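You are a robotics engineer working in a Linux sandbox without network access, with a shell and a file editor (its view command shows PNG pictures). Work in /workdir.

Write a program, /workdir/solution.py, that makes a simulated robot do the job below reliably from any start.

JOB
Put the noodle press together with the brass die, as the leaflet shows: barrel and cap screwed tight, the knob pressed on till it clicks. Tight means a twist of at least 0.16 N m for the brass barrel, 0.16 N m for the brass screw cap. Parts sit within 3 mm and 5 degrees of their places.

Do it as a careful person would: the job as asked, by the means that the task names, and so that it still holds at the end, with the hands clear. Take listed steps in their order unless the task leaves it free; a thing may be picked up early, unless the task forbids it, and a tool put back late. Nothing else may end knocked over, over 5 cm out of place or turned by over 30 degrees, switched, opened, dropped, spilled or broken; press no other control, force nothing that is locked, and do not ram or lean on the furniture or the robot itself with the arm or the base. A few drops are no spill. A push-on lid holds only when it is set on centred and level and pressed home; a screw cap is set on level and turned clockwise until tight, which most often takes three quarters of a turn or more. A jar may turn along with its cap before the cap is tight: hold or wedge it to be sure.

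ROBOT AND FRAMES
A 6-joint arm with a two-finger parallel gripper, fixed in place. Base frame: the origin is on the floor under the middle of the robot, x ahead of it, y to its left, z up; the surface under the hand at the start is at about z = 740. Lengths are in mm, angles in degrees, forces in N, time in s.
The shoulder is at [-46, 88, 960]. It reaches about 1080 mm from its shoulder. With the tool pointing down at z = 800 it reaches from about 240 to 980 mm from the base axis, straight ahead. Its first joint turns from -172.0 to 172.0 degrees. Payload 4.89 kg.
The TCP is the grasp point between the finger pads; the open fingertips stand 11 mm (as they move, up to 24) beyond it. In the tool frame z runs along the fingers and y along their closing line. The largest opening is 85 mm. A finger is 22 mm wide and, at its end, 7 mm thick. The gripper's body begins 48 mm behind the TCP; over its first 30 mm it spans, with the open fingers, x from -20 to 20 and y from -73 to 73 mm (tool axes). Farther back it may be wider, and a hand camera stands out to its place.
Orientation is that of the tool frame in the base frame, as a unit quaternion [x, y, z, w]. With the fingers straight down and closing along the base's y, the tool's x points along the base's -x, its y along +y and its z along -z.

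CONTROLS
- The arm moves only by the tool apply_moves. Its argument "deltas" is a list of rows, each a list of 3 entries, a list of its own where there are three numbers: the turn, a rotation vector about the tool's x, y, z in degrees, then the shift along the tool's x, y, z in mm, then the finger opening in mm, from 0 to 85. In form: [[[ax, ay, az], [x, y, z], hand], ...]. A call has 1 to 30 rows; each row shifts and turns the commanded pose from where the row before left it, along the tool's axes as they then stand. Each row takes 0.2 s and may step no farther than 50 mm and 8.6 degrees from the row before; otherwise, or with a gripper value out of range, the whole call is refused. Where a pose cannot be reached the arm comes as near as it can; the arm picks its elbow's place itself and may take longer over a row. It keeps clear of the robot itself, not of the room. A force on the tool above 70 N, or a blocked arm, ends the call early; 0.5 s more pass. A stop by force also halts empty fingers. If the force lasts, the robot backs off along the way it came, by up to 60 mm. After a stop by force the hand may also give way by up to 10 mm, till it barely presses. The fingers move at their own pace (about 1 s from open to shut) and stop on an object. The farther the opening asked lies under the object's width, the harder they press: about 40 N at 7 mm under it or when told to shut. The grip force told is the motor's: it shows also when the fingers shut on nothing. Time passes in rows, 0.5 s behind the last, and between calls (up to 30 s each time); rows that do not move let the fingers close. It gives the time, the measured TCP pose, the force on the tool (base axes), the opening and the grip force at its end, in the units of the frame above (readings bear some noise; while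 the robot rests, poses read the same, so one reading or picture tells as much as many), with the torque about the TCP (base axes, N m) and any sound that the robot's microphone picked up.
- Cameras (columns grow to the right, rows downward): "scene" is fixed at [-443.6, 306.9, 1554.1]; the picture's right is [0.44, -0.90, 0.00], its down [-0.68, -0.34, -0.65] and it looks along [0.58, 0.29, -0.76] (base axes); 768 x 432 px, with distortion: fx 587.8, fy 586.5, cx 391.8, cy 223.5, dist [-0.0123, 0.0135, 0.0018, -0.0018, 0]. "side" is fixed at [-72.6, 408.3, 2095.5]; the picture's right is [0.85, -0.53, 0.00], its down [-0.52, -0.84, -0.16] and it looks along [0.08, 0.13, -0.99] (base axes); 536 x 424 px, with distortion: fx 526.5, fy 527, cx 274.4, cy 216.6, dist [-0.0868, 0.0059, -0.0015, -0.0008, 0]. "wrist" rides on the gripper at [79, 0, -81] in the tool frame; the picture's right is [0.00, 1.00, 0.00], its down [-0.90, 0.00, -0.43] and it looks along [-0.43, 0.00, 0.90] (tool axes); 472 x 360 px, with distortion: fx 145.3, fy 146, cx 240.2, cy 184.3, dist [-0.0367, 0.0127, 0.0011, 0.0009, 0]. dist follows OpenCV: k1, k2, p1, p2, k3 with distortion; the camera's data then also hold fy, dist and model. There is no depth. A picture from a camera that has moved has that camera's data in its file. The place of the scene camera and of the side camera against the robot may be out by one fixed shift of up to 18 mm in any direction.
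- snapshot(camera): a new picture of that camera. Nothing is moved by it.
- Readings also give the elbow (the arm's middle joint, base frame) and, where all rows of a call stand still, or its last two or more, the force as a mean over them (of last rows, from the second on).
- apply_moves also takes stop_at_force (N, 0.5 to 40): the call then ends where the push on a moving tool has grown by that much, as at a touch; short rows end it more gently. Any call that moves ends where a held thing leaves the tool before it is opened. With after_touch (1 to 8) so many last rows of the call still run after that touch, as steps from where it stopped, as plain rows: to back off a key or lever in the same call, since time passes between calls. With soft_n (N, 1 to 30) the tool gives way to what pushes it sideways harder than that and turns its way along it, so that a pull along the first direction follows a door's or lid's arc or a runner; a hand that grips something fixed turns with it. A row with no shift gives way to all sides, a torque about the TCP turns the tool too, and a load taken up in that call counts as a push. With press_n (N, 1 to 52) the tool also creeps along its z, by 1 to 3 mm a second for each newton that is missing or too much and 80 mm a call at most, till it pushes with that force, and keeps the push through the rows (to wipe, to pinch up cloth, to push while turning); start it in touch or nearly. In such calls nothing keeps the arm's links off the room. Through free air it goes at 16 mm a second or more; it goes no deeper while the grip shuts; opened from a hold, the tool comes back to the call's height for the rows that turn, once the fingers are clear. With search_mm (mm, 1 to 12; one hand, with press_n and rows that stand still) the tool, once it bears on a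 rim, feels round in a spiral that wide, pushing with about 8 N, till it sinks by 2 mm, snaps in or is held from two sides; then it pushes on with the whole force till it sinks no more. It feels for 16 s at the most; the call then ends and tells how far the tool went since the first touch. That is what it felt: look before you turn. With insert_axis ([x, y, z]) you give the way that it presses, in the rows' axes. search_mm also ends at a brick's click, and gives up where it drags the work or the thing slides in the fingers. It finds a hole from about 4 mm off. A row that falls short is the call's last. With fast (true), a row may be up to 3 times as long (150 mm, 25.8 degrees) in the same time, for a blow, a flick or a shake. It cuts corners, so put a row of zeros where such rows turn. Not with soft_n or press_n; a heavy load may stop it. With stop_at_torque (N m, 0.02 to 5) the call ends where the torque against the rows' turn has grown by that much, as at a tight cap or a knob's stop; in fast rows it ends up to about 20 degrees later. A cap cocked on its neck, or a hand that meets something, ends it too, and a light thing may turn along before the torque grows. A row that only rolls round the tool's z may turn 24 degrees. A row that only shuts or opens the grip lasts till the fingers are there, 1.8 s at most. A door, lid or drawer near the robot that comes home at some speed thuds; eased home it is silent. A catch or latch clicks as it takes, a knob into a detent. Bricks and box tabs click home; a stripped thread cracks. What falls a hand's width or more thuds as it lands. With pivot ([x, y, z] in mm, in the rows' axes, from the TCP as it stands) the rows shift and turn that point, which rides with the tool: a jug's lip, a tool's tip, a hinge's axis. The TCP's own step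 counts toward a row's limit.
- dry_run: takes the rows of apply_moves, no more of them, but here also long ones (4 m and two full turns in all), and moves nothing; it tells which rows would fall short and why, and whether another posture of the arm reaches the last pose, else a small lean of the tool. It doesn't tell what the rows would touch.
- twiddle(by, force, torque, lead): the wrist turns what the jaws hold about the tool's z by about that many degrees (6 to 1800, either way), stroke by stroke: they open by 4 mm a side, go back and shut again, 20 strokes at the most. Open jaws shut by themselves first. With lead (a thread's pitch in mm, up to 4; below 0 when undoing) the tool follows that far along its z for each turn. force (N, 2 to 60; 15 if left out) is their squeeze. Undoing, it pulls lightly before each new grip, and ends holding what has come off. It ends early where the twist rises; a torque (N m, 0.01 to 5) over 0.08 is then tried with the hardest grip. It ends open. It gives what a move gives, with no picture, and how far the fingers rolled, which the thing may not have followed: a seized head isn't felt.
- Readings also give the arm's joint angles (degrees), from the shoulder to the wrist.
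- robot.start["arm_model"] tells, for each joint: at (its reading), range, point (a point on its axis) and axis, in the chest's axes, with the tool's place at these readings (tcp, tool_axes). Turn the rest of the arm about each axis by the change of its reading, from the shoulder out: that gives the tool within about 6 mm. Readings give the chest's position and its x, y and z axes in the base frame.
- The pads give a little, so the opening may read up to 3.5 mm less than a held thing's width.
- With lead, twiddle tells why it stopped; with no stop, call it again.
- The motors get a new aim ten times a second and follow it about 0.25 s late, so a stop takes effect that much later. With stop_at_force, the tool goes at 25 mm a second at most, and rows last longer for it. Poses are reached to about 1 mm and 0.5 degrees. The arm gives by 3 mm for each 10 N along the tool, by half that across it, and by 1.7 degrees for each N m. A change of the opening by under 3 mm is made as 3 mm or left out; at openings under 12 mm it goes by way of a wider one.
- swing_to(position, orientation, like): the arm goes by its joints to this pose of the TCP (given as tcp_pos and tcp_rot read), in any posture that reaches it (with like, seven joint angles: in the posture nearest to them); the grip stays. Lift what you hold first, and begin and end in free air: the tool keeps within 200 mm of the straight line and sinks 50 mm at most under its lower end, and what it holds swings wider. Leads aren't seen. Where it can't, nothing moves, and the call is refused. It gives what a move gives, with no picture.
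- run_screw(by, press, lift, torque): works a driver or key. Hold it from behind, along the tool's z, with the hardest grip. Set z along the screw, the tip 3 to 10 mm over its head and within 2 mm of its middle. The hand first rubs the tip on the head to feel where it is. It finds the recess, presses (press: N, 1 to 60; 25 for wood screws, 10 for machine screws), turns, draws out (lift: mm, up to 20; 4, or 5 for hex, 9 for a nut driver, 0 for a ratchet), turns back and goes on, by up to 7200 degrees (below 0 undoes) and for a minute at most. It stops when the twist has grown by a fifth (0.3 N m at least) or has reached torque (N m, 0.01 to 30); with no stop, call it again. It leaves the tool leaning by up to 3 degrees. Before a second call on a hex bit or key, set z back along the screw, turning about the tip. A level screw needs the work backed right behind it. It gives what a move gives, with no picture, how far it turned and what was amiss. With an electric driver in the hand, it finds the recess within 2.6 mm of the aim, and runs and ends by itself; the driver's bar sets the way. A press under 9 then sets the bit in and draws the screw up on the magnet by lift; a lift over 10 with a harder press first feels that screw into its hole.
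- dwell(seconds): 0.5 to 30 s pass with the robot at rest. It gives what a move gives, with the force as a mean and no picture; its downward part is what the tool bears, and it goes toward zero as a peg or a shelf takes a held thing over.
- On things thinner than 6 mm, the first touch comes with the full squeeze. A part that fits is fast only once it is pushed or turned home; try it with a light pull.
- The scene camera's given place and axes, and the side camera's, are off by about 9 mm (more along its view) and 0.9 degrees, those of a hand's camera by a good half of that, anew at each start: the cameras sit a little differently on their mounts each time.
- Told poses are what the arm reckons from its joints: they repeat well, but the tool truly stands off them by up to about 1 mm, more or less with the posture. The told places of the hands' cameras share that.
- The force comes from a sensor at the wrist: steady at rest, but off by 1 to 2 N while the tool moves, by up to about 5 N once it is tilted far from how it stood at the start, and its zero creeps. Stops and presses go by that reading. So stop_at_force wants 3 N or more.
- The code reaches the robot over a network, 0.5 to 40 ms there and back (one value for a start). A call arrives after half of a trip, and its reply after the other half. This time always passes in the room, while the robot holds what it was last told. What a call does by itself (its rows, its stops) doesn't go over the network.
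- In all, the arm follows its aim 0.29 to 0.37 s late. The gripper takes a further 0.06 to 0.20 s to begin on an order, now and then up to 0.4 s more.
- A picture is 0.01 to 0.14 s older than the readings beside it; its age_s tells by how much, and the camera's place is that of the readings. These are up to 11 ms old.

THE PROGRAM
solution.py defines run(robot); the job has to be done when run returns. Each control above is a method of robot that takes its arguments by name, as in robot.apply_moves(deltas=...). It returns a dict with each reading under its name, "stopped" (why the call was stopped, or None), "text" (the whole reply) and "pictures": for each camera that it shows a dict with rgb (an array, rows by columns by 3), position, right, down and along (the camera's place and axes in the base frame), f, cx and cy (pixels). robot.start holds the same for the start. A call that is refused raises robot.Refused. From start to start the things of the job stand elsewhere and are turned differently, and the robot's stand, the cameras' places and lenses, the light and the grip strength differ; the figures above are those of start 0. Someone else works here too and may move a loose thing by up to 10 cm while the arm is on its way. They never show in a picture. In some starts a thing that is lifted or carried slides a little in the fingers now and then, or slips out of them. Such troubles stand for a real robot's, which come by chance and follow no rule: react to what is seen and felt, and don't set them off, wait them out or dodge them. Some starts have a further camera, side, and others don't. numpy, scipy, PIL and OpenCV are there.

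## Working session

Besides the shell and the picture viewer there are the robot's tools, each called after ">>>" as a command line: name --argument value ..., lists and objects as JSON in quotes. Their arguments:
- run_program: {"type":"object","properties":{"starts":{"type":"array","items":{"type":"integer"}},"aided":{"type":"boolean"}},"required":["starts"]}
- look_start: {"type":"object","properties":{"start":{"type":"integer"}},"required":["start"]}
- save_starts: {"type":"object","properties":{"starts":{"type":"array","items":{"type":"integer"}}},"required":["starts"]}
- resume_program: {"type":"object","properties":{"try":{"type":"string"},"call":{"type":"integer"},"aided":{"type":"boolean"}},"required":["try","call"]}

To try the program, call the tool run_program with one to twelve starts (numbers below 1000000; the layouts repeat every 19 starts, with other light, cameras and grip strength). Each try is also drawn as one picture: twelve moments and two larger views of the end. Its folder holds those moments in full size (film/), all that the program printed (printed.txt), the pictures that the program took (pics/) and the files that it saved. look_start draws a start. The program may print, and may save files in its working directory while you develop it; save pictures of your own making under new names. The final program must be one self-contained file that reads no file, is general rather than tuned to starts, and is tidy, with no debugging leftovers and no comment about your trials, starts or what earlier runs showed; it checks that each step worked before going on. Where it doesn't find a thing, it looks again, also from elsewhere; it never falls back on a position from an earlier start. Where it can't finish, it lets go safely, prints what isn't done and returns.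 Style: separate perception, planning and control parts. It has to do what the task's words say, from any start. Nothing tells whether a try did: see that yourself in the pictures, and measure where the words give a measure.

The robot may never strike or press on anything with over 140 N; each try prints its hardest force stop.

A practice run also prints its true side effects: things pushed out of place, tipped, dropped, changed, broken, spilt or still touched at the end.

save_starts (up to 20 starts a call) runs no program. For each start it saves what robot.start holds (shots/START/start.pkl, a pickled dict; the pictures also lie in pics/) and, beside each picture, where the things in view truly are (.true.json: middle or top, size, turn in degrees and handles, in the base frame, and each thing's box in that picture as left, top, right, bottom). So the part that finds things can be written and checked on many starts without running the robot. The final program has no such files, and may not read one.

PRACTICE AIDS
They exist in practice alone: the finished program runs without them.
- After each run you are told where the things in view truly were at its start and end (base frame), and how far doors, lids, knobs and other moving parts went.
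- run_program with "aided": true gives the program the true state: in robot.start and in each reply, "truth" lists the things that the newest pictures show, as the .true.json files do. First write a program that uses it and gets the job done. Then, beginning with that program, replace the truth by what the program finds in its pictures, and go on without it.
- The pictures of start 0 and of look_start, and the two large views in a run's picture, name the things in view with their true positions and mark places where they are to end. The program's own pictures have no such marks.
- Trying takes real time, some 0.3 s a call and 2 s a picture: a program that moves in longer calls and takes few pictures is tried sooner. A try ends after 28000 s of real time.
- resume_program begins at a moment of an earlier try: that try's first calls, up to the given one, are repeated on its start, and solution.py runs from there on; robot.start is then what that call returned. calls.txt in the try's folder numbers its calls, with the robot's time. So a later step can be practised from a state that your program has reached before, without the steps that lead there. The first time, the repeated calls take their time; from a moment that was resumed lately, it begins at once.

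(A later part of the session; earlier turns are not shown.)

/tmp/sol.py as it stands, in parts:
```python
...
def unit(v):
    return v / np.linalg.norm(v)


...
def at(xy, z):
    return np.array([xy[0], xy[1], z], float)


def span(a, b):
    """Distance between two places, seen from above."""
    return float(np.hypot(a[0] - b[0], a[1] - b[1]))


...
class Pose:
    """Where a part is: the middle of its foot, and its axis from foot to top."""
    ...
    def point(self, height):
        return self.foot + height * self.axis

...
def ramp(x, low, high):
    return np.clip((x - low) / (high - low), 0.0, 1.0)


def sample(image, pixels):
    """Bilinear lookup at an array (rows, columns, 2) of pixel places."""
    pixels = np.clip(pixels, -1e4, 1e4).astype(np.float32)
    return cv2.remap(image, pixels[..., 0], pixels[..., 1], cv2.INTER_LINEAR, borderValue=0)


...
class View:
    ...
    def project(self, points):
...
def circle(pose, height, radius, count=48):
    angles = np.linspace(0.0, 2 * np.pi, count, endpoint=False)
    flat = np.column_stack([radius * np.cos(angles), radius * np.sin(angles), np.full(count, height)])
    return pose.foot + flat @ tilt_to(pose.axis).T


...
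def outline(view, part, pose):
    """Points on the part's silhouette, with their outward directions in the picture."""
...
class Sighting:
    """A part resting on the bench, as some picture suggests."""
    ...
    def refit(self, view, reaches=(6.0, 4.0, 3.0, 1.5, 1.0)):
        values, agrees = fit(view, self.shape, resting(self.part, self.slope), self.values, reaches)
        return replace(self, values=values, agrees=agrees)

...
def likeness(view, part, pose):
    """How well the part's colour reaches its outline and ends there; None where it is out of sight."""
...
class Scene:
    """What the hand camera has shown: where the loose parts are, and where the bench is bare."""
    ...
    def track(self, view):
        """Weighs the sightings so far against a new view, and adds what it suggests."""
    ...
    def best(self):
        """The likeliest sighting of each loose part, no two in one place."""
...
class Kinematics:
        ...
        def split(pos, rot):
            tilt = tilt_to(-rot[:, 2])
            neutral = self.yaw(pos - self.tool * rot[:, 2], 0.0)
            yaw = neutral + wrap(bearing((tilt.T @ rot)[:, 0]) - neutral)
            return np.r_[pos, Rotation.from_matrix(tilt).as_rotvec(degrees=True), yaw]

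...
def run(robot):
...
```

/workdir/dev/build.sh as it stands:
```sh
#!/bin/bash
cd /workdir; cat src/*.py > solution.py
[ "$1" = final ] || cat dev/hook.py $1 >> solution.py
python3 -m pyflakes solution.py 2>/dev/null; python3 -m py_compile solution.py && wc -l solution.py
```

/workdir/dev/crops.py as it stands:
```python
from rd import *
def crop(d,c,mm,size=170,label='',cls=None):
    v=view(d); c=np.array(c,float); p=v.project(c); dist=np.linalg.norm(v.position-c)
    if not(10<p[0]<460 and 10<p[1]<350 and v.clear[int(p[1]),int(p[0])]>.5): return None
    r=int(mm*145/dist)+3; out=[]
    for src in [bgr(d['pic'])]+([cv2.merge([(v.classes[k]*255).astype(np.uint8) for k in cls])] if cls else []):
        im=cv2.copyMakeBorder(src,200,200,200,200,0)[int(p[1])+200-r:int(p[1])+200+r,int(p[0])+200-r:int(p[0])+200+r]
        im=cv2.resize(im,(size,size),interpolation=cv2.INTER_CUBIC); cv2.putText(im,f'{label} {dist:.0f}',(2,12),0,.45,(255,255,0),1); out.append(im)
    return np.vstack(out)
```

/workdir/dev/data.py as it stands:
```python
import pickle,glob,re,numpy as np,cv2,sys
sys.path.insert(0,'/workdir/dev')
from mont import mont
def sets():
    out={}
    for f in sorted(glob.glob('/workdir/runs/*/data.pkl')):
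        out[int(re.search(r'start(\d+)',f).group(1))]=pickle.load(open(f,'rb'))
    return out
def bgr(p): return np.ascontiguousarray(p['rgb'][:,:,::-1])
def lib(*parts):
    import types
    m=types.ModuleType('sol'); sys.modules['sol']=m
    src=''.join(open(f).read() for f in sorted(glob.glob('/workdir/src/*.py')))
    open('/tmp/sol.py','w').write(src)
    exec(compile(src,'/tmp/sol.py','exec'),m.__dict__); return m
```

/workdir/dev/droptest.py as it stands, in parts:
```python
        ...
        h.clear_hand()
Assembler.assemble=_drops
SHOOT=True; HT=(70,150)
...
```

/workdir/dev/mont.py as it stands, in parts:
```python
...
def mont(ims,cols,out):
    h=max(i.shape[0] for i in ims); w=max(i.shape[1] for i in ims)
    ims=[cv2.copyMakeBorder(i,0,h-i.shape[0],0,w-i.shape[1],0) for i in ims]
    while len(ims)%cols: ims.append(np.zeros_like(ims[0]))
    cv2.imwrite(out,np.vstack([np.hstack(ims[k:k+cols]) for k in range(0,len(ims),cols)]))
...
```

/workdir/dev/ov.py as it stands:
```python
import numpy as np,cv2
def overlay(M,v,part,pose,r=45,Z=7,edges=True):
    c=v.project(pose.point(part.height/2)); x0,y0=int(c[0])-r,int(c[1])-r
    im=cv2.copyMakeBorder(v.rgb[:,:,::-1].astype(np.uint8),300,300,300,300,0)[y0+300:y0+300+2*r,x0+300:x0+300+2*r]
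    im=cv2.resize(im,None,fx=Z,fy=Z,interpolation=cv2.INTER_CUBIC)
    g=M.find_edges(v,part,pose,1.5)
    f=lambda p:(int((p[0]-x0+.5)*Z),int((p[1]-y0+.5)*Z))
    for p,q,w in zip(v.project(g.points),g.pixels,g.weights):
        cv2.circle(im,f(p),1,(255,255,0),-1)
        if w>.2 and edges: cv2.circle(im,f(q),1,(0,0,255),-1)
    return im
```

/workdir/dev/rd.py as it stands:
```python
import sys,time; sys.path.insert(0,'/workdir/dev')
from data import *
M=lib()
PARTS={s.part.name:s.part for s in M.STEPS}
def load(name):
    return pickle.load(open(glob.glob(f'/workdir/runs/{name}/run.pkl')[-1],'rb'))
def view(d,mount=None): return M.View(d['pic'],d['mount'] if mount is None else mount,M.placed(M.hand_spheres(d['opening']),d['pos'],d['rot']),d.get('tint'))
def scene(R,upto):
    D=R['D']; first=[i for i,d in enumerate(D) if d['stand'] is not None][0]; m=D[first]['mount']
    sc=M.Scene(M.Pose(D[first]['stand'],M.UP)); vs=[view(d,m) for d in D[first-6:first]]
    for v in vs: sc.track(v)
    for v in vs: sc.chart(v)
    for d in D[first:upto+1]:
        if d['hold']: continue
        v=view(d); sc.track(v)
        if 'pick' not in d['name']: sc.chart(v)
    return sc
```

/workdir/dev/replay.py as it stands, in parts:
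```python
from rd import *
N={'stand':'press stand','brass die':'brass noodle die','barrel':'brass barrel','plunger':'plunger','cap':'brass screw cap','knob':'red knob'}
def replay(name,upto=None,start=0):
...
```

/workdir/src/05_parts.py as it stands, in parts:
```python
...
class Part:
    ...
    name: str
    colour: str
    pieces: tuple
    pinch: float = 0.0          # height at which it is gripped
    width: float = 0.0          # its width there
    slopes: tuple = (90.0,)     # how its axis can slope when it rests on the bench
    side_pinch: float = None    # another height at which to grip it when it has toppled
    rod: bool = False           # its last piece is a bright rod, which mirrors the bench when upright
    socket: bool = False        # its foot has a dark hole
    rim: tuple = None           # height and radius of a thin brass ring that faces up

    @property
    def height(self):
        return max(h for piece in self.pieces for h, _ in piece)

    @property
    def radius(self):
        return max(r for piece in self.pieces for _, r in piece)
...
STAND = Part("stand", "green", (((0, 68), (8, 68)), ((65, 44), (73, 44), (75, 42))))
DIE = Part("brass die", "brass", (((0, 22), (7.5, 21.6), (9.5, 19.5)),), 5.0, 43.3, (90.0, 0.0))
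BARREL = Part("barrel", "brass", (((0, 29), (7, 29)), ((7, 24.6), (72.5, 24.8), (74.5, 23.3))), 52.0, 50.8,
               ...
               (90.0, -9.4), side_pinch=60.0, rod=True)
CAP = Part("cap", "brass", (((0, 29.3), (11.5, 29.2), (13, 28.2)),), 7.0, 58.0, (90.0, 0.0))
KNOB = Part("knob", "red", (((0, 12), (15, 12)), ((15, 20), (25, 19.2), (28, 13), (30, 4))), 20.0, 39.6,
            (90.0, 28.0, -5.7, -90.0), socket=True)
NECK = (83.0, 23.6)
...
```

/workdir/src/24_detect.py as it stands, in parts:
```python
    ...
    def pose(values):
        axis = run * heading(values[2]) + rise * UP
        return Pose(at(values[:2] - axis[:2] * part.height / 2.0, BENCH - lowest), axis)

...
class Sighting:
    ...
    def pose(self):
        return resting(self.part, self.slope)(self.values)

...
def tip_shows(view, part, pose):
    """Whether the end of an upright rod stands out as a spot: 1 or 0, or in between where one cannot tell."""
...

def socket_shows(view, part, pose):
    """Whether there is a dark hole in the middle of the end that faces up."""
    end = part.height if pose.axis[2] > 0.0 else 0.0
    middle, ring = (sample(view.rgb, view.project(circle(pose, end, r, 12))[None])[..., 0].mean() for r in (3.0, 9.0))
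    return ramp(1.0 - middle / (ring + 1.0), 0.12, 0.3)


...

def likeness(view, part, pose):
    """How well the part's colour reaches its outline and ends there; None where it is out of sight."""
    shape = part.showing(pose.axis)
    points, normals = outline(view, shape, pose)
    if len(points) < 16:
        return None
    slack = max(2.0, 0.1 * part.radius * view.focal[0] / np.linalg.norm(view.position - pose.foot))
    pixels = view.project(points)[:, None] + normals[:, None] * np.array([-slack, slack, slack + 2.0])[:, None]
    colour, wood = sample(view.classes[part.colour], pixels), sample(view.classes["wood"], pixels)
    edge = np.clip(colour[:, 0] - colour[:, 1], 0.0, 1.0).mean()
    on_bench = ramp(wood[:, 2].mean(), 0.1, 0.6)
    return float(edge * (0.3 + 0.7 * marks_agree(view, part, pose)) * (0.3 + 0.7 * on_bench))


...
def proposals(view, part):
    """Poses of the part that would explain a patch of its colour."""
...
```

View /workdir/v/a.png

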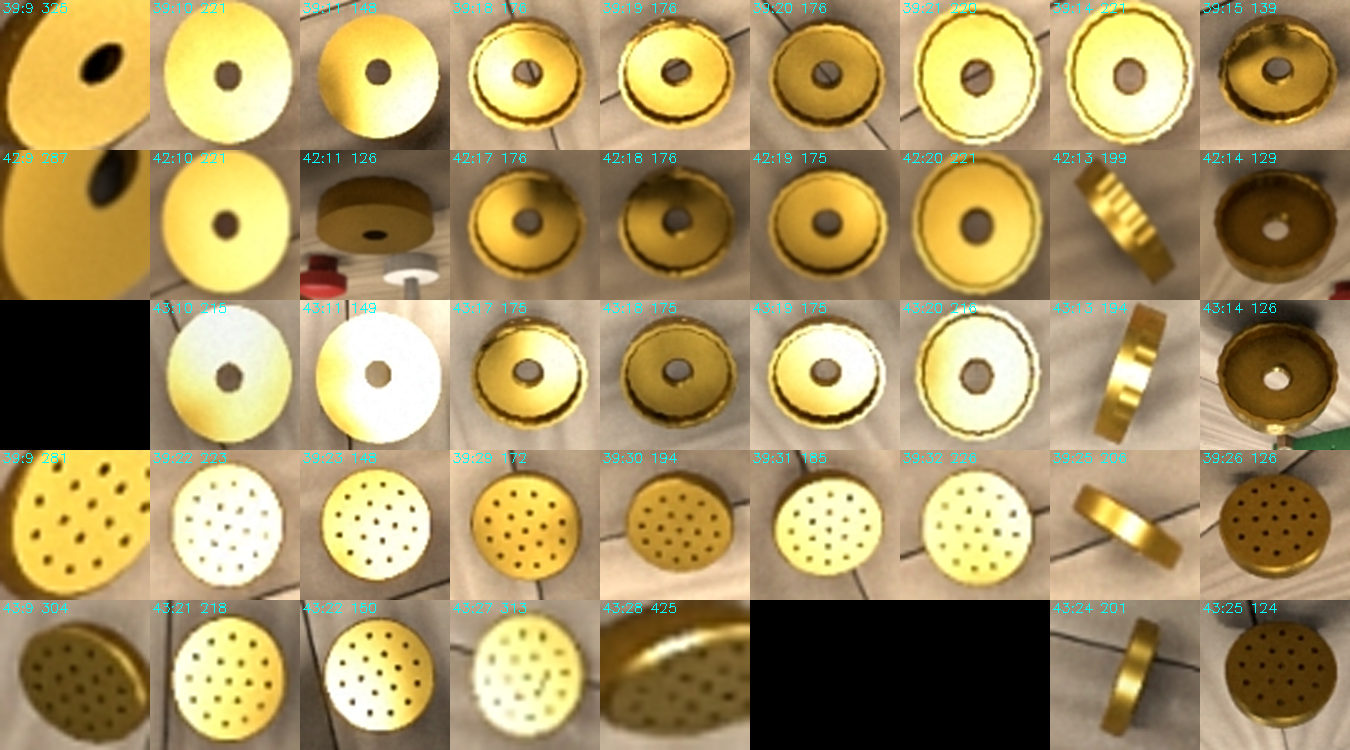

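```bash
cd /workdir/dev && cat > t57.py <<'E'
from rd import *
def dip(view,pose,end,rng):
    rings=np.array([M.circle(pose,end,r,16) for r in np.linspace(*rng,12)])
    light=M.sample(view.rgb,view.project(rings))[...,:2].sum(axis=2)
    return (1-light.min(0)/(np.minimum(light[0],light[-1])+1)).mean()
rows={}
for f in sorted(glob.glob('/workdir/runs/01[2356]*/run.pkl')):
    R=pickle.load(open(f,'rb')); D=R['D']; fs=[i for i,d in enumerate(D) if d['stand'] is not None]
    if not fs: continue
    m=D[fs[0]]['mount']
    for i,d in enumerate(D[fs[0]-6:fs[0]+45]):
        if d['hold'] or d['cam']!='wrist': continue
        v=None
        for n,part,rng in (('brass screw cap',M.CAP,(20,28)),('red knob',M.KNOB,(-9,9))):
            t=d['truth'].get(n)
            if not t or t['tilt'] not in (0,180) or t['centre'][2]>765: continue
            v=v or view(d,m); dist=np.linalg.norm(v.position-t['centre']); fac=(v.position[2]-t['centre'][2])/dist
            if dist>400 or fac<.5: continue
            s=M.Sighting(part,90. if t['tilt']==0 else -90.,M.at(t['centre'],0))
            if (M.likeness(v,M.replace(part,socket=False),s.pose) or 0)<.6 or len(M.outline(v,part,s.pose)[0])<22: continue
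            s=s.refit(v,(3,1.5))
            rows.setdefault((n,t['tilt'],dist<260,fac>.9),[]).append(dip(v,s.pose,part.height if t['tilt']==0 else 0,rng))
for k in sorted(rows): print(k,len(rows[k]),np.round(np.percentile(rows[k],[0,10,50,90,100]),3))
E
python3 t57.py
```

```text
('brass screw cap', 0, np.False_, np.False_) 85 [0.002 0.003 0.02  0.378 0.753]
('brass screw cap', 0, np.False_, np.True_) 23 [0.002 0.002 0.003 0.003 0.004]
('brass screw cap', 0, np.True_, np.False_) 31 [0.002 0.004 0.015 0.021 0.44 ]
('brass screw cap', 0, np.True_, np.True_) 28 [0.002 0.002 0.003 0.004 0.254]
('brass screw cap', 180, np.False_, np.False_) 4 [0.161 0.264 0.554 0.64  0.657]
('brass screw cap', 180, np.False_, np.True_) 2 [0.007 0.022 0.083 0.143 0.158]
('brass screw cap', 180, np.True_, np.False_) 6 [0.223 0.226 0.292 0.381 0.393]
('brass screw cap', 180, np.True_, np.True_) 9 [0.154 0.184 0.301 0.383 0.385]
('red knob', 0, np.False_, np.False_) 82 [0.003 0.004 0.006 0.034 1.   ]
('red knob', 0, np.False_, np.True_) 19 [0.004 0.004 0.004 0.013 0.036]
('red knob', 0, np.True_, np.False_) 43 [0.004 0.004 0.01  0.056 1.   ]
('red knob', 0, np.True_, np.True_) 27 [0.003 0.003 0.004 0.019 0.036]
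('red knob', 180, np.False_, np.False_) 2 [0.647 0.661 0.717 0.774 0.788]
('red knob', 180, np.False_, np.True_) 1 [0.548 0.548 0.548 0.548 0.548]
('red knob', 180, np.True_, np.True_) 3 [0.488 0.489 0.493 0.545 0.558]
```

```bash
cd /workdir && python3 - <<'E'
def sub(f,a,b):
    s=open(f).read(); assert a in s,(f,a); open(f,'w').write(s.replace(a,b,1))
def cut(f,a,b,new):
    s=open(f).read(); i=s.index(a); j=s.index(b,i) if b else len(s); open(f,'w').write(s[:i]+new+s[j:])
f='src/05_parts.py'
sub(f,"    socket: bool = False        # its foot has a dark hole\n","    hollow: tuple = None        # two radii between which its foot shows a dark hollow\n")
sub(f,'socket=True','hollow=(-9.0, 9.0)')
sub(f,'7.0, 58.0, (90.0, 0.0))','7.0, 58.0, (90.0, 0.0, -90.0),\n           hollow=(20.0, 28.0))')
cut('src/24_detect.py','def socket_shows','def likeness','''def hollow_shows(view, part, pose, end):
    """Whether the part's end at this height shows a dark hollow, from 0 to 1."""
    spokes = view.project(np.array([circle(pose, end, radius, 16) for radius in np.linspace(*part.hollow, 12)]))
    light = sample(view.rgb, spokes)[..., :2].sum(axis=2)
    dips = 1.0 - light.min(axis=0) / (np.minimum(light[0], light[-1]) + 1.0)
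    seen = sample(view.clear, spokes).min(axis=0) > 0.5
    return ramp(dips[seen].mean(), 0.06, 0.14) if seen.any() else 0.5


def marks_agree(view, part, pose):
    """How well the small marks show that tell a part from its look-alikes and one of its ends from the other."""
    facing = unit(view.position - pose.foot) @ pose.axis
    if part.rod and pose.axis[2] > 0.9:
        return tip_shows(view, part, pose)
    if part.hollow and facing > 0.7:
        return 1.0 - hollow_shows(view, part, pose, part.height)
    if part.hollow and facing < -0.7:
        return hollow_shows(view, part, pose, 0.0)
    return 1.0


''')
E
cd dev; cat > t58.py <<'E'
from rd import *
# hover and measure views: likeness of the true pose against the other rests
N={'brass die':'brass noodle die','barrel':'brass barrel','plunger':'plunger','cap':'brass screw cap','knob':'red knob'}
rows={}
for f in sorted(glob.glob('/workdir/runs/01[2356]*/run.pkl')):
    R=pickle.load(open(f,'rb')); D=R['D']
    for i,d in enumerate(D):
        if d['hold'] or not d['name'].endswith(('pick','locate')): continue
        v=view(d); kind=d['name'][-4:]; ref=d['pos'] if kind=='pick' else v.position
        for p in PARTS.values():
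            t=d['truth'].get(N[p.name])
            if not t or M.span(t['centre'],ref)>25 or t['tilt'] not in (0,180) or t['centre'][2]>800: continue
            s=M.Sighting(p,90.-t['tilt'],M.at(t['centre'],0)).refit(v); l=M.likeness(v,p,s.pose) or 0
            riv=[]
            for o in M.proposals(v,p):
                if M.span(o.values,s.values)<30 and o.slope!=s.slope:
                    o=o.refit(v); riv.append((o.agrees+(M.likeness(v,p,o.pose) or 0),o.slope))
            b=max(riv,default=(0,0)); rows.setdefault((p.name,kind),[]).append((l,s.agrees+l-b[0]))
            if l<.5 or kind!='pick' and s.agrees+l-b[0]<.25: print(f.split('/')[-2],i,p.name,kind,round(l,2),round(s.agrees,2),np.round(b,2))
for k in sorted(rows): a=np.array(rows[k]); print(k,len(a),'like',np.round(np.percentile(a[:,0],[0,10,50]),2),'lead',np.round(np.percentile(a[:,1],[0,10,50]),2))
E
python3 t58.py
```

```text
013_start29 28 plunger pick 0.49 0.82 [0 0]
013_start29 32 plunger pick 0.49 0.8 [0 0]
016_start42 22 brass die pick 0 0.15 [0 0]
('barrel', 'cate') 13 like [0.53 0.6  0.9 ] lead [0.87 1.06 1.27]
('barrel', 'pick') 12 like [0.87 0.9  0.95] lead [0.6  0.76 0.87]
('brass die', 'cate') 19 like [0.73 0.75 0.98] lead [1.72 1.75 1.96]
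('brass die', 'pick') 17 like [0.   0.82 1.  ] lead [0.15 0.79 0.88]
('cap', 'cate') 18 like [0.63 0.86 0.95] lead [0.7  1.65 1.94]
('cap', 'pick') 18 like [0.59 0.94 1.  ] lead [0.14 0.69 0.74]
('knob', 'cate') 15 like [0.99 0.99 1.  ] lead [0.65 0.67 0.71]
('knob', 'pick') 15 like [0.94 0.99 1.  ] lead [0.04 0.05 0.11]
('plunger', 'cate') 16 like [0.53 0.54 0.54] lead [1.53 1.54 1.54]
('plunger', 'pick') 16 like [0.49 0.5  0.91] lead [1.29 1.31 1.82]
```

```bash
cd /workdir && sed -i 's/^SHOOT=True.*/SHOOT=False; HT=(50,130)/; s/^SEQ=.*/SEQ=[(PLUNGER,35),(KNOB,45),(BARREL,25),(KNOB,20),(PLUNGER,20),(CAP,58)]/' dev/droptest.py && sed -i "s/^Assembler.assemble=_drops/Assembler.assemble=_drops\n_print=print\ndef print(*a,**k):\n    if k: _print(*a,**k)/" dev/droptest.py && dev/build.sh dev/droptest.py
```

```text
1654 solution.py
```

>>> run_program --starts '[48,49,50,51,52,53]' --aided true

```text
start 48: the program ran to its end; ended at 707 s after 351 calls; force stops 0; side effects: none; picture: runs/017_start48/film.png
truly, at the start (base frame, mm): press stand middle [81.0, 739.0, 781.0], turned -75.0 degrees; brass noodle die middle [-68.0, 585.0, 745.0], turned 146.0 degrees; plunger middle [44.0, 601.0, 794.0], turned -94.0 degrees; brass barrel middle [-84.0, 786.0, 768.0], turned 57.0 degrees; brass screw cap middle [249.0, 720.0, 747.0], turned 62.0 degrees; red knob middle [169.0, 610.0, 755.0], turned -17.0 degrees; steel ribbon die middle [-170.0, 695.0, 745.0], turned 0.0 degrees
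truly, at the end (base frame, mm): press stand middle [81.0, 739.0, 781.0], turned -75.0 degrees; brass noodle die middle [-68.0, 585.0, 745.0], turned 146.0 degrees; plunger middle [-175.0, 619.0, 754.0], turned 1.0 degrees; brass barrel middle [41.0, 459.0, 777.0], turned 158.0 degrees; brass screw cap middle [281.0, 499.0, 747.0], turned 27.0 degrees; red knob middle [161.0, 539.0, 755.0], turned -16.0 degrees; long green strip middle [368.0, 690.0, 764.0], turned 90.0 degrees; long green strip middle [404.0, 690.0, 764.0], turned 90.0 degrees; long green strip middle [440.0, 690.0, 764.0], turned 90.0 degrees

start 49: the program ran to its end; ended at 661 s after 339 calls; force stops 0; side effects: press cap was dropped, not set down; press barrel was dropped, not set down; picture: runs/017_start49/film.png
truly, at the start (base frame, mm): press stand middle [111.0, 839.0, 781.0], turned -27.0 degrees; brass noodle die middle [-2.0, 695.0, 745.0], turned -88.0 degrees; plunger middle [319.0, 823.0, 794.0], turned -110.0 degrees; brass barrel middle [-44.0, 875.0, 768.0], turned -75.0 degrees; brass screw cap middle [99.0, 601.0, 747.0], turned -47.0 degrees; red knob middle [266.0, 675.0, 755.0], turned -103.0 degrees; long green strip middle [418.0, 790.0, 764.0], turned 90.0 degrees; long green strip middle [454.0, 790.0, 764.0], turned 90.0 degrees; long green strip middle [490.0, 790.0, 764.0], turned 90.0 degrees
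truly, at the end (base frame, mm): press stand middle [111.0, 839.0, 781.0], turned -27.0 degrees; brass noodle die middle [-2.0, 695.0, 745.0], turned -88.0 degrees; plunger middle [-217.0, 558.0, 754.0], turned -68.0 degrees; brass barrel middle [471.0, 559.0, 777.0], turned -115.0 degrees; brass screw cap middle [111.0, 599.0, 747.0], turned -28.0 degrees; red knob middle [270.0, 679.0, 755.0], turned 59.0 degrees; steel ribbon die middle [-120.0, 795.0, 745.0], turned 0.0 degrees

start 50: the program ran to its end; ended at 677 s after 350 calls; force stops 0; side effects: none; picture: runs/017_start50/film.png
truly, at the start (base frame, mm): press stand middle [491.0, 449.0, 781.0], turned -45.0 degrees; brass noodle die middle [437.0, 612.0, 745.0], turned -142.0 degrees; plunger middle [602.0, 343.0, 794.0], turned -111.0 degrees; brass barrel middle [400.0, 321.0, 768.0], turned -64.0 degrees; brass screw cap middle [342.0, 476.0, 747.0], turned 38.0 degrees; red knob middle [644.0, 283.0, 755.0], turned -108.0 degrees; steel ribbon die middle [336.0, 576.0, 745.0], turned -45.0 degrees
truly, at the end (base frame, mm): press stand middle [569.0, 464.0, 781.0], turned -36.0 degrees; brass noodle die middle [437.0, 612.0, 745.0], turned -142.0 degrees; plunger middle [585.0, 147.0, 754.0], turned -77.0 degrees; brass barrel middle [490.0, 304.0, 777.0], turned 142.0 degrees; brass screw cap middle [251.0, 424.0, 747.0], turned 51.0 degrees; red knob middle [330.0, 304.0, 755.0], turned -149.0 degrees; steel ribbon die middle [336.0, 576.0, 745.0], turned -45.0 degrees

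start 51: the program ran to its end; ended at 732 s after 374 calls; force stops 0; side effects: none; picture: runs/017_start51/film.png
truly, at the start (base frame, mm): press stand middle [-3.0, 738.0, 781.0], turned -68.0 degrees; brass noodle die middle [-177.0, 827.0, 745.0], turned 68.0 degrees; plunger middle [173.0, 661.0, 794.0], turned 119.0 degrees; brass barrel middle [-10.0, 560.0, 768.0], turned 149.0 degrees; brass screw cap middle [172.0, 833.0, 747.0], turned -9.0 degrees; red knob middle [-154.0, 568.0, 755.0], turned -28.0 degrees; steel ribbon die middle [-220.0, 695.0, 745.0], turned 0.0 degrees
truly, at the end (base frame, mm): press stand middle [-3.0, 738.0, 781.0], turned -68.0 degrees; brass noodle die middle [-177.0, 827.0, 745.0], turned 68.0 degrees; plunger middle [157.0, 594.0, 754.0], turned -141.0 degrees; brass barrel middle [-43.0, 538.0, 777.0], turned 107.0 degrees; brass screw cap middle [-243.0, 497.0, 747.0], turned 1.0 degrees; red knob middle [77.0, 457.0, 755.0], turned -1.0 degrees; steel ribbon die middle [-220.0, 695.0, 745.0], turned 0.0 degrees

start 52: the program ran to its end; ended at 685 s after 350 calls; force stops 0; side effects: none; picture: runs/017_start52/film.png
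truly, at the start (base frame, mm): press stand middle [437.0, 480.0, 781.0], turned -30.0 degrees; brass noodle die middle [233.0, 554.0, 745.0], turned 116.0 degrees; plunger middle [399.0, 282.0, 794.0], turned -97.0 degrees; brass barrel middle [381.0, 649.0, 768.0], turned -101.0 degrees; brass screw cap middle [549.0, 353.0, 747.0], turned 49.0 degrees; red knob middle [280.0, 417.0, 755.0], turned 11.0 degrees; long green strip middle [703.0, 202.0, 764.0], turned 45.0 degrees; long green strip middle [677.0, 228.0, 764.0], turned 45.0 degrees; long green strip middle [728.0, 177.0, 764.0], turned 45.0 degrees; slotted pan middle [841.0, 64.0, 754.0], turned -45.0 degrees
truly, at the end (base frame, mm): press stand middle [437.0, 480.0, 781.0], turned -30.0 degrees; brass noodle die middle [233.0, 554.0, 745.0], turned 116.0 degrees; plunger middle [413.0, 128.0, 754.0], turned 167.0 degrees; brass barrel middle [277.0, 440.0, 777.0], turned 20.0 degrees; brass screw cap middle [597.0, 321.0, 747.0], turned 38.0 degrees; red knob middle [77.0, 521.0, 755.0], turned 108.0 degrees; long green strip middle [677.0, 228.0, 764.0], turned 45.0 degrees; long green strip middle [703.0, 202.0, 764.0], turned 45.0 degrees; long green strip middle [728.0, 177.0, 764.0], turned 45.0 degrees; noodle press leaflet middle [699.0, 578.0, 873.0], turned -41.0 degrees

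start 53: the program ran to its end; ended at 540 s after 293 calls; force stops 0; side effects: none; picture: runs/017_start53/film.png
truly, at the start (base frame, mm): press stand middle [-17.0, 691.0, 781.0], turned 160.0 degrees; brass noodle die middle [-149.0, 714.0, 745.0], turned 170.0 degrees; plunger middle [134.0, 769.0, 794.0], turned 142.0 degrees; brass barrel middle [195.0, 640.0, 768.0], turned -78.0 degrees; brass screw cap middle [241.0, 753.0, 747.0], turned 85.0 degrees; red knob middle [272.0, 600.0, 755.0], turned 177.0 degrees; steel ribbon die middle [-170.0, 645.0, 745.0], turned 0.0 degrees
truly, at the end (base frame, mm): press stand middle [27.0, 619.0, 781.0], turned 157.0 degrees; brass noodle die middle [-149.0, 714.0, 745.0], turned 170.0 degrees; plunger middle [127.0, 431.0, 754.0], turned 78.0 degrees; brass barrel middle [183.0, 611.0, 777.0], turned 77.0 degrees; brass screw cap middle [-293.0, 418.0, 747.0], turned -153.0 degrees; red knob middle [-134.0, 498.0, 755.0], turned 167.0 degrees; steel ribbon die middle [-170.0, 645.0, 745.0], turned 0.0 degrees
```

```bash
cd /workdir && grep -h "RESULT\|NOFETCH" runs/017_*/log.txt | cut -c8-45 | sort | uniq -c; grep -h "TROUBLE" runs/017_*/log.txt | sed 's/.*TROUBLE//' | sort | uniq -c; sed -n 2,22p runs/017_start48/log.txt | grep -v "   #.*stop_at_force"| cut -c1-170
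```

```text
      1 NOFETCH barrel
      6 NOFETCH plunger
      1 RESULT barrel tilt 93 OK ([-46.0, 544.
      1 RESULT barrel tilt 93 OK ([276.0, 441.
      1 RESULT barrel tilt 93 OK ([40.0, 458.0
      1 RESULT barrel tilt 93 OK ([471.0, 558.
      1 RESULT barrel tilt 93 OK ([489.0, 303.
      1 RESULT cap tilt 0 OK ([-316.0, 416.0, 
      1 RESULT cap tilt 0 OK ([105.0, 585.0, 7
      1 RESULT cap tilt 0 OK ([338.0, 462.0, 7
      1 RESULT cap tilt 0 OK ([582.0, 324.0, 7
      1 RESULT knob tilt 0 OK ([-213.0, 543.0,
      1 RESULT knob tilt 0 OK ([-242.0, 646.0,
      1 RESULT knob tilt 180 OK ([-151.0, 613.
      1 RESULT knob tilt 180 OK ([156.0, 400.0
      1 RESULT knob tilt 180 OK ([161.0, 539.0
      1 RESULT knob tilt 180 OK ([201.0, 579.0
      1 RESULT knob tilt 180 OK ([210.0, 383.0
      1 RESULT knob tilt 180 OK ([271.0, 677.0
      1 RESULT knob tilt 180 OK ([329.0, 303.0
      1 RESULT knob tilt 180 OK ([77.0, 457.0,
      1 RESULT knob tilt 180 OK ([77.0, 521.0,
      1 RESULT knob tilt 62 OK ([270.0, 599.0,
      1 RESULT plunger tilt 99 FAIL ([-175.0, 
      1 RESULT plunger tilt 99 FAIL ([-217.0, 
      1 RESULT plunger tilt 99 FAIL ([127.0, 4
      1 RESULT plunger tilt 99 FAIL ([157.0, 5
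      1 RESULT plunger tilt 99 FAIL ([413.0, 1
      1 RESULT plunger tilt 99 FAIL ([585.0, 1
      3  the barrel slipped out of the fingers
      1  the barrel was not found
      3  the cap slipped out of the fingers
      1  the knob is not where it was seen
      2  the knob slipped out of the fingers
     12  the plunger was not found
  44.9 locate #22 p10 plunger 90.0 [43.7, 601.2, 0.0] 1.0 ([44.0, 601.0, 794.0], 0, -94.0)
  58.6 pick #29 p12 12.0 [0.1, -0.0, 104.2] pitch -0.09 spin 0.1
  64.9    # 32 apply_moves {} [-279.0, 493.3, 946.3] F [0.2, -1.5, 1.2] Tz 0.08 o 17.6  ['heard: thud']
  74.4 DROPPED plunger 35 ([-175.0, 619.0, 754.0], 99, 1.0) p13
  89.9 search #46 p17 plunger 180.0
 104.4 search #53 p20 plunger 330.0
 111.7 locate #59 p24 TROUBLE the plunger was not found
 120.4 RESULT plunger tilt 99 FAIL ([-175.0, 619.0, 754.0], 99, 1.0)
 127.4 locate #66 p25 knob 90.0 [168.4, 609.3, 0.0] 1.0 ([169.0, 610.0, 755.0], 0, -17.0)
 139.9 pick #73 p27 39.7 [0.2, -0.0, 30.8] pitch 0.06 spin 0.0
 149.3    # 77 apply_moves {} [166.0, 478.5, 878.0] F [0.7, -1.1, 2.6] Tz 0.05 o 45.6  ['heard: thud']
 159.2 DROPPED knob 45 ([147.0, 594.0, 755.0], 180, -2.0) p28
 166.2 locate #86 p29 knob -90.0 [146.5, 593.8, 0.0] 1.0 ([147.0, 594.0, 755.0], 180, -2.0)
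 179.8 pick #93 p31 39.7 [13.3, 0.0, 8.2] pitch -137.72 spin 5.6
 195.5 set_down #98 p31 [152.5, 572.9, 815.5] -5.7 [160.5, 579.0, 397.0]
 200.8 locate #101 p32 knob -5.7 [161.4, 578.9, 397.5] 0.95 ([161.0, 579.0, 760.0], 96, -49.0)
 215.3 pick #108 p34 39.3 [14.3, -0.0, 25.7] pitch -42.05 spin 13.2
 228.4 set_down #113 p34 [195.1, 575.3, 805.9] 90.0 [200.5, 579.0, 393.4]
 233.6 locate #116 p35 knob 90.0 [201.4, 579.0, 393.4] 1.0 ([201.0, 579.0, 755.0], 0, -83.0)
```

```bash
cd /workdir/dev && grep -B12 -A3 "barrel was not found" ../runs/017_start53/log.txt | grep -v "   #.*stop_at_force"| cut -c1-170; cat > t59.py <<'E'
from replay import *
D=load('017_start48')['D']
for i in (13,14,15,16):
    v=view(D[i]); print(i,[(s.slope,np.round(s.values),round(M.likeness(v,M.PLUNGER,s.pose),2)) for s in M.proposals(v,M.PLUNGER)])
E
python3 t59.py; grep -n "def remove" -A8 ../src/26_scene.py
```

```text
 155.5 DROPPED knob 45 ([-213.0, 543.0, 755.0], 0, 128.0) p28
 161.7 locate #87 p29 knob 90.0 [-212.7, 542.2, 0.0] 0.94 ([-213.0, 543.0, 755.0], 0, 128.0)
 172.9 pick #94 p31 39.6 [0.2, -0.0, 30.9] pitch 0.0 spin 0.0
 172.9 RESULT knob tilt 0 OK ([-213.0, 543.0, 791.0], 0, 128.0)
 184.6 set_down #100 p31 [-217.8, 491.9, 806.6] 90.0 [-217.8, 491.3, 475.8]
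 191.5 locate #104 p32 barrel -3.3 [194.6, 639.3, 282.3] 0.98 ([195.0, 640.0, 768.0], 93, -78.0)
 206.0 pick #111 p34 50.8 [-42.6, 0.0, 39.2] pitch 54.07 spin -40.5
 219.3 set_down #116 p34 [184.0, 617.4, 850.6] 90.0 [182.2, 611.3, 436.3]
 232.3 search #124 p38 barrel 180.0
 246.2 search #131 p41 barrel 330.0
 252.4 locate #137 p45 TROUBLE the barrel was not found
 259.9 NOFETCH barrel
 264.4 locate #141 p46 knob 90.0 [-218.0, 491.5, 475.8] 1.0 ([-218.0, 492.0, 755.0], 0, 140.0)
 275.4 pick #148 p48 39.6 [-0.1, -0.0, 31.5] pitch 0.07 spin -0.3
13 [(90.0, array([-170.,  696.,    0.]), 0.49), (-9.4, array([-175.,  620.,   51.]), 0.9)]
14 [(-9.4, array([-176.,  620.,   52.]), 0.58)]
15 [(-9.4, array([-176.,  620.,   52.]), 0.57)]
16 [(-9.4, array([-176.,  620.,   51.]), 0.64)]
71:    def remove(self, sighting):
72-        """The part has been picked up from there."""
73-        self.loose.remove(sighting.part)
74-        self.sightings = [s for s in self.sightings
75-                          if s.part is not sighting.part and span(s.values, sighting.values) > sighting.part.radius]
76-
77-    def restore(self, part, sighting=None):
78-        """The part is loose again; the sighting tells where, if that is known."""
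79-        if part not in self.loose:
```

```bash
cd /workdir/dev && cat > t60.py <<'E'
from replay import *
D=load('017_start48')['D']
sc=M.Scene(M.Pose(D[10]['stand'],M.UP))
for i in (13,14,15,16,17):
    sc.track(view(D[i])); print(i,[(s.slope,np.round(s.values).tolist(),round(s.belief,2)) for s in sc.sightings if s.part is M.PLUNGER][:4], sc.best().get(M.PLUNGER) is not None)
E
python3 t60.py; grep -n "def locate" -A18 ../src/60_lookout.py; python3 -c "
from replay import *
for n,r in (('017_start48',range(13,25)),('017_start53',range(34,46))):
  D=load(n)['D']; print([(i,D[i]['name'][-6:],np.round(D[i]['pos']).astype(int).tolist()) for i in r])"
```

```text
13 [(-9.4, [-175.0, 620.0, 51.0], np.float64(0.63)), (90.0, [-170.0, 696.0, 0.0], np.float64(0.38))] True
14 [(-9.4, [-175.0, 620.0, 51.0], np.float64(0.66)), (90.0, [-170.0, 696.0, 0.0], np.float64(0.3))] True
15 [(-9.4, [-175.0, 620.0, 51.0], np.float64(0.67)), (90.0, [-170.0, 696.0, 0.0], np.float64(0.28))] True
16 [(-9.4, [-175.0, 620.0, 51.0], np.float64(0.66)), (90.0, [-170.0, 696.0, 0.0], np.float64(0.27))] True
17 [(-9.4, [-175.0, 619.0, 51.0], np.float64(0.87)), (90.0, [-170.0, 696.0, 0.0], np.float64(0.27)), (-9.4, [-147.0, 944.0, 125.0], np.float64(0.16))] True
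102:    def locate(self, part):
103-        """Finds a loose part and measures its place from straight above."""
104-        self.arm.jaw = 85.0
105-        radii = [180.0, 330.0, 480.0]
106-        for attempt in range(11):
107-            guess = self.scene.best().get(part)
108-            if guess is None or guess.belief < 0.25 or attempt in (3, 6):
109-                if not radii:
110-                    break
111-                self.search(part, radii.pop(0))
112-                continue
113-            view = self.look_down_on(guess.values, LOW + 0.4 * max(part.height - 75.0, 0.0))
114-            found = self.scene.measure(view, guess)
115-            if found:
116-                return found
117-        raise Trouble(f"the {part.name} was not found")
118-
119-    def measure_stand(self, view):
120-        """The stand's pose; None if the view does not show it where it was thought to be."""
[(13, '', [-261, 615, 984]), (14, 'locate', [-189, 699, 903]), (15, 'locate', [-189, 699, 903]), (16, 'locate', [-189, 699, 903]), (17, 'search', [96, 635, 985]), (18, 'locate', [-187, 697, 904]), (19, 'locate', [-187, 697, 904]), (20, 'search', [100, 483, 986]), (21, 'locate', [-187, 698, 903]), (22, 'locate', [-187, 698, 903]), (23, 'locate', [-187, 698, 903]), (24, 'locate', [-187, 698, 903])]
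[(34, 'pick', [199, 619, 773]), (35, 'locate', [214, 684, 890]), (36, 'locate', [214, 684, 890]), (37, 'locate', [214, 684, 890]), (38, 'search', [14, 591, 984]), (39, 'locate', [214, 684, 890]), (40, 'locate', [214, 684, 890]), (41, 'search', [40, 439, 985]), (42, 'locate', [214, 684, 890]), (43, 'locate', [214, 684, 890]), (44, 'locate', [214, 684, 890]), (45, 'locate', [214, 684, 890])]
```

```bash
cd /workdir/dev && cat > t61.py <<'E'
from replay import *
from ov import overlay
ims=[]
for n,i,p in [('017_start48',14,M.PLUNGER),('017_start53',35,M.BARREL)]+[(f'017_start{k}',None,M.PLUNGER) for k in (49,50,51,52)]:
    D=load(n)['D']
    if i is None: i=[j for j,d in enumerate(D) if d['name']=='locate' and d['truth']['plunger']['tilt']>50][0]
    v=view(D[i]); c=D[i]['truth'][N[p.name]]['centre']
    ss=[s for s in M.proposals(v,p) if M.span(s.values,c)<30] or [M.Sighting(p,90.,M.at(c,0))]
    for s in ss[:1]:
        s=s.refit(v); print(n,i,s.slope,np.round(s.values,1),round(s.agrees,2),M.likeness(v,p,s.pose),c)
        im=overlay(M,v,p,s.pose,48,4); cc=v.project(s.pose.point(p.height/2)).astype(int)
        m=cv2.merge([(v.classes[k]*255).astype(np.uint8) for k in (p.colour,'wood','wood')])[cc[1]-48:cc[1]+48,cc[0]-48:cc[0]+48]
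        ims.append(np.vstack([cv2.resize(im,(256,256),interpolation=cv2.INTER_AREA),cv2.resize(m,(256,256))]))
mont(ims,6,'/workdir/v/a.png')
E
python3 t61.py
```

```text
017_start48 14 -9.4 [-176.1  620.9   51.8] 0.57 0.4318046271800995 [-175.0, 619.0, 754.0]
017_start53 35 90.0 [182.3 610.7   0. ] 0.52 0.36680760979652405 [183.0, 611.0, 777.0]
017_start49 14 -9.4 [-217.5  557.6  206.6] 0.36 0.7858213186264038 [-217.0, 558.0, 754.0]
017_start50 22 -9.4 [586.7 147.2   3.9] 0.43 0.7801811695098877 [585.0, 147.0, 754.0]
017_start51 15 -9.4 [156.3 594.9 117.1] 0.48 0.8678767085075378 [157.0, 594.0, 754.0]
017_start52 14 -9.4 [413.2 127.7 252.8] 0.21 0.8533615469932556 [413.0, 128.0, 754.0]
```

View /workdir/v/a.png

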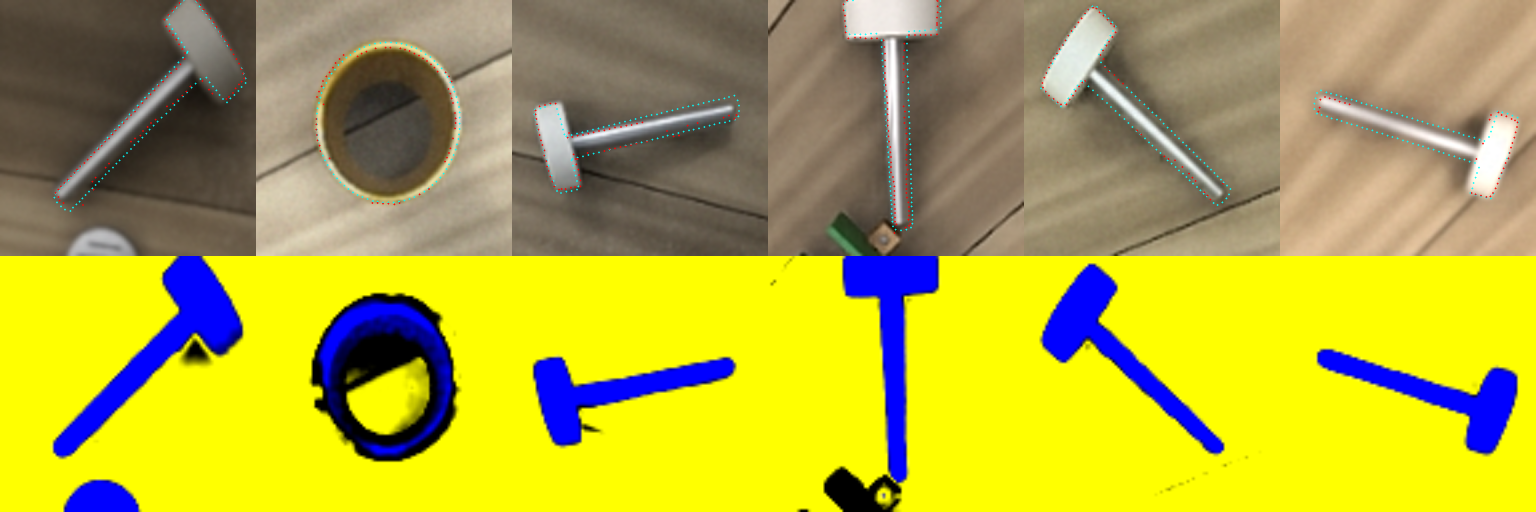

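```bash
cd /workdir/dev && cat > t62.py <<'E'
from replay import *
from crops import crop
ims=[]; S=[]
for f in sorted(glob.glob('/workdir/runs/01[2357]*/run.pkl')):
    R=pickle.load(open(f,'rb')); last=None
    for i,d in enumerate(R['D']):
        t=d['truth'].get('brass barrel')
        if d['hold'] or not d['name'].endswith('locate') or not t or t['tilt'] or t['centre'][2]>800 or t['centre']==last: continue
        v=view(d)
        if M.span(t['centre'],v.position)>25: continue
        last=t['centre']; S.append((f.split('/')[-2][-2:],i,d,t['centre']))
        s=M.Sighting(M.BARREL,90.,M.at(t['centre'],0)+[1.5,-1,0]); a=s.refit(v); b=M.replace(s,part=M.replace(M.BARREL,rim=None)).refit(v)
        print(S[-1][:2],'rim',np.round(a.values[:2]-t['centre'][:2],1),round(a.agrees,2),'outl',np.round(b.values[:2]-t['centre'][:2],1),round(b.agrees,2),'like',round(M.likeness(v,M.BARREL,a.pose),2))
        ims.append(crop(d,t['centre'],42,150,S[-1][0]))
pickle.dump(S,open('/tmp/barrels.pkl','wb'))
mont(ims,10,'/workdir/v/a.png')
E
python3 t62.py
```

```text
('t3', 14) rim [0.8 0.2] 1.0 outl [-0.5  1.6] 0.75 like 0.83
('31', 17) rim [ 0.1 -0.4] 1.0 outl [-0.9 -0.7] 0.71 like 0.89
('29', 22) rim [ 0.2 -0.2] 1.0 outl [ 0.2 -0.3] 0.74 like 0.98
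('38', 23) rim [-0.   0.1] 1.0 outl [-0.8  0.1] 0.74 like 1.0
('38', 27) rim [0.  0.6] 1.0 outl [-1.1  0.7] 0.75 like 1.0
('38', 29) rim [-0.   0.3] 1.0 outl [-0.9 -0.3] 0.62 like 0.95
('39', 20) rim [ 0.3 -0.3] 1.0 outl [-1.3 -1. ] 0.8 like 0.78
('40', 19) rim [-0.7 -0. ] 0.85 outl [1.  0.9] 0.79 like 0.59
('42', 20) rim [ 1.3 -0.7] 1.0 outl [ 0.1 -1.2] 0.83 like 1.0
('43', 20) rim [ 1.2 -0.2] 0.85 outl [-0.2 -1.4] 0.77 like 0.65
('44', 17) rim [-0.2 -0.6] 1.0 outl [-0.6  0.5] 0.77 like 0.97
('45', 17) rim [0.2 0.1] 0.92 outl [-0.6  0.3] 0.6 like 0.53
('47', 22) rim [ 0.5 -0.7] 1.0 outl [-1.1 -0.6] 0.91 like 0.9
('48', 44) rim [ 0.  -0.2] 1.0 outl [-1.6 -0.6] 0.81 like 0.95
('48', 54) rim [ 0.6 -0.5] 1.0 outl [-0.9 -0.9] 0.86 like 0.96
('49', 38) rim [-0.5  0.1] 1.0 outl [-2.3 -0.1] 0.95 like 1.0
('49', 48) rim [-0.1 -0.1] 1.0 outl [-1.1 -0.8] 0.9 like 0.99
('50', 58) rim [ 0.6 -0.8] 1.0 outl [-0.5 -0.5] 0.74 like 0.94
('50', 65) rim [ 0.8 -0.3] 1.0 outl [ 0.7 -0.3] 0.75 like 0.91
('51', 38) rim [ 0.3 -0.2] 1.0 outl [-0.4 -1.2] 0.84 like 0.84
('51', 52) rim [ 0.3 -0.8] 1.0 outl [-0.5 -1.5] 0.76 like 0.76
('51', 62) rim [-0.  -0.3] 1.0 outl [-0.5 -1.4] 0.78 like 0.85
('51', 66) rim [-0.1 -0.4] 1.0 outl [-1.1 -1.3] 0.81 like 0.8
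('52', 44) rim [-0.3 -0.6] 1.0 outl [-1.3  1.1] 0.85 like 0.96
('52', 54) rim [ 0.3 -0.3] 0.98 outl [-1.5 -0.5] 0.65 like 0.69
('53', 35) rim [-0.7 -0.3] 0.52 outl [ 1.1 -0.6] 0.6 like 0.37
```

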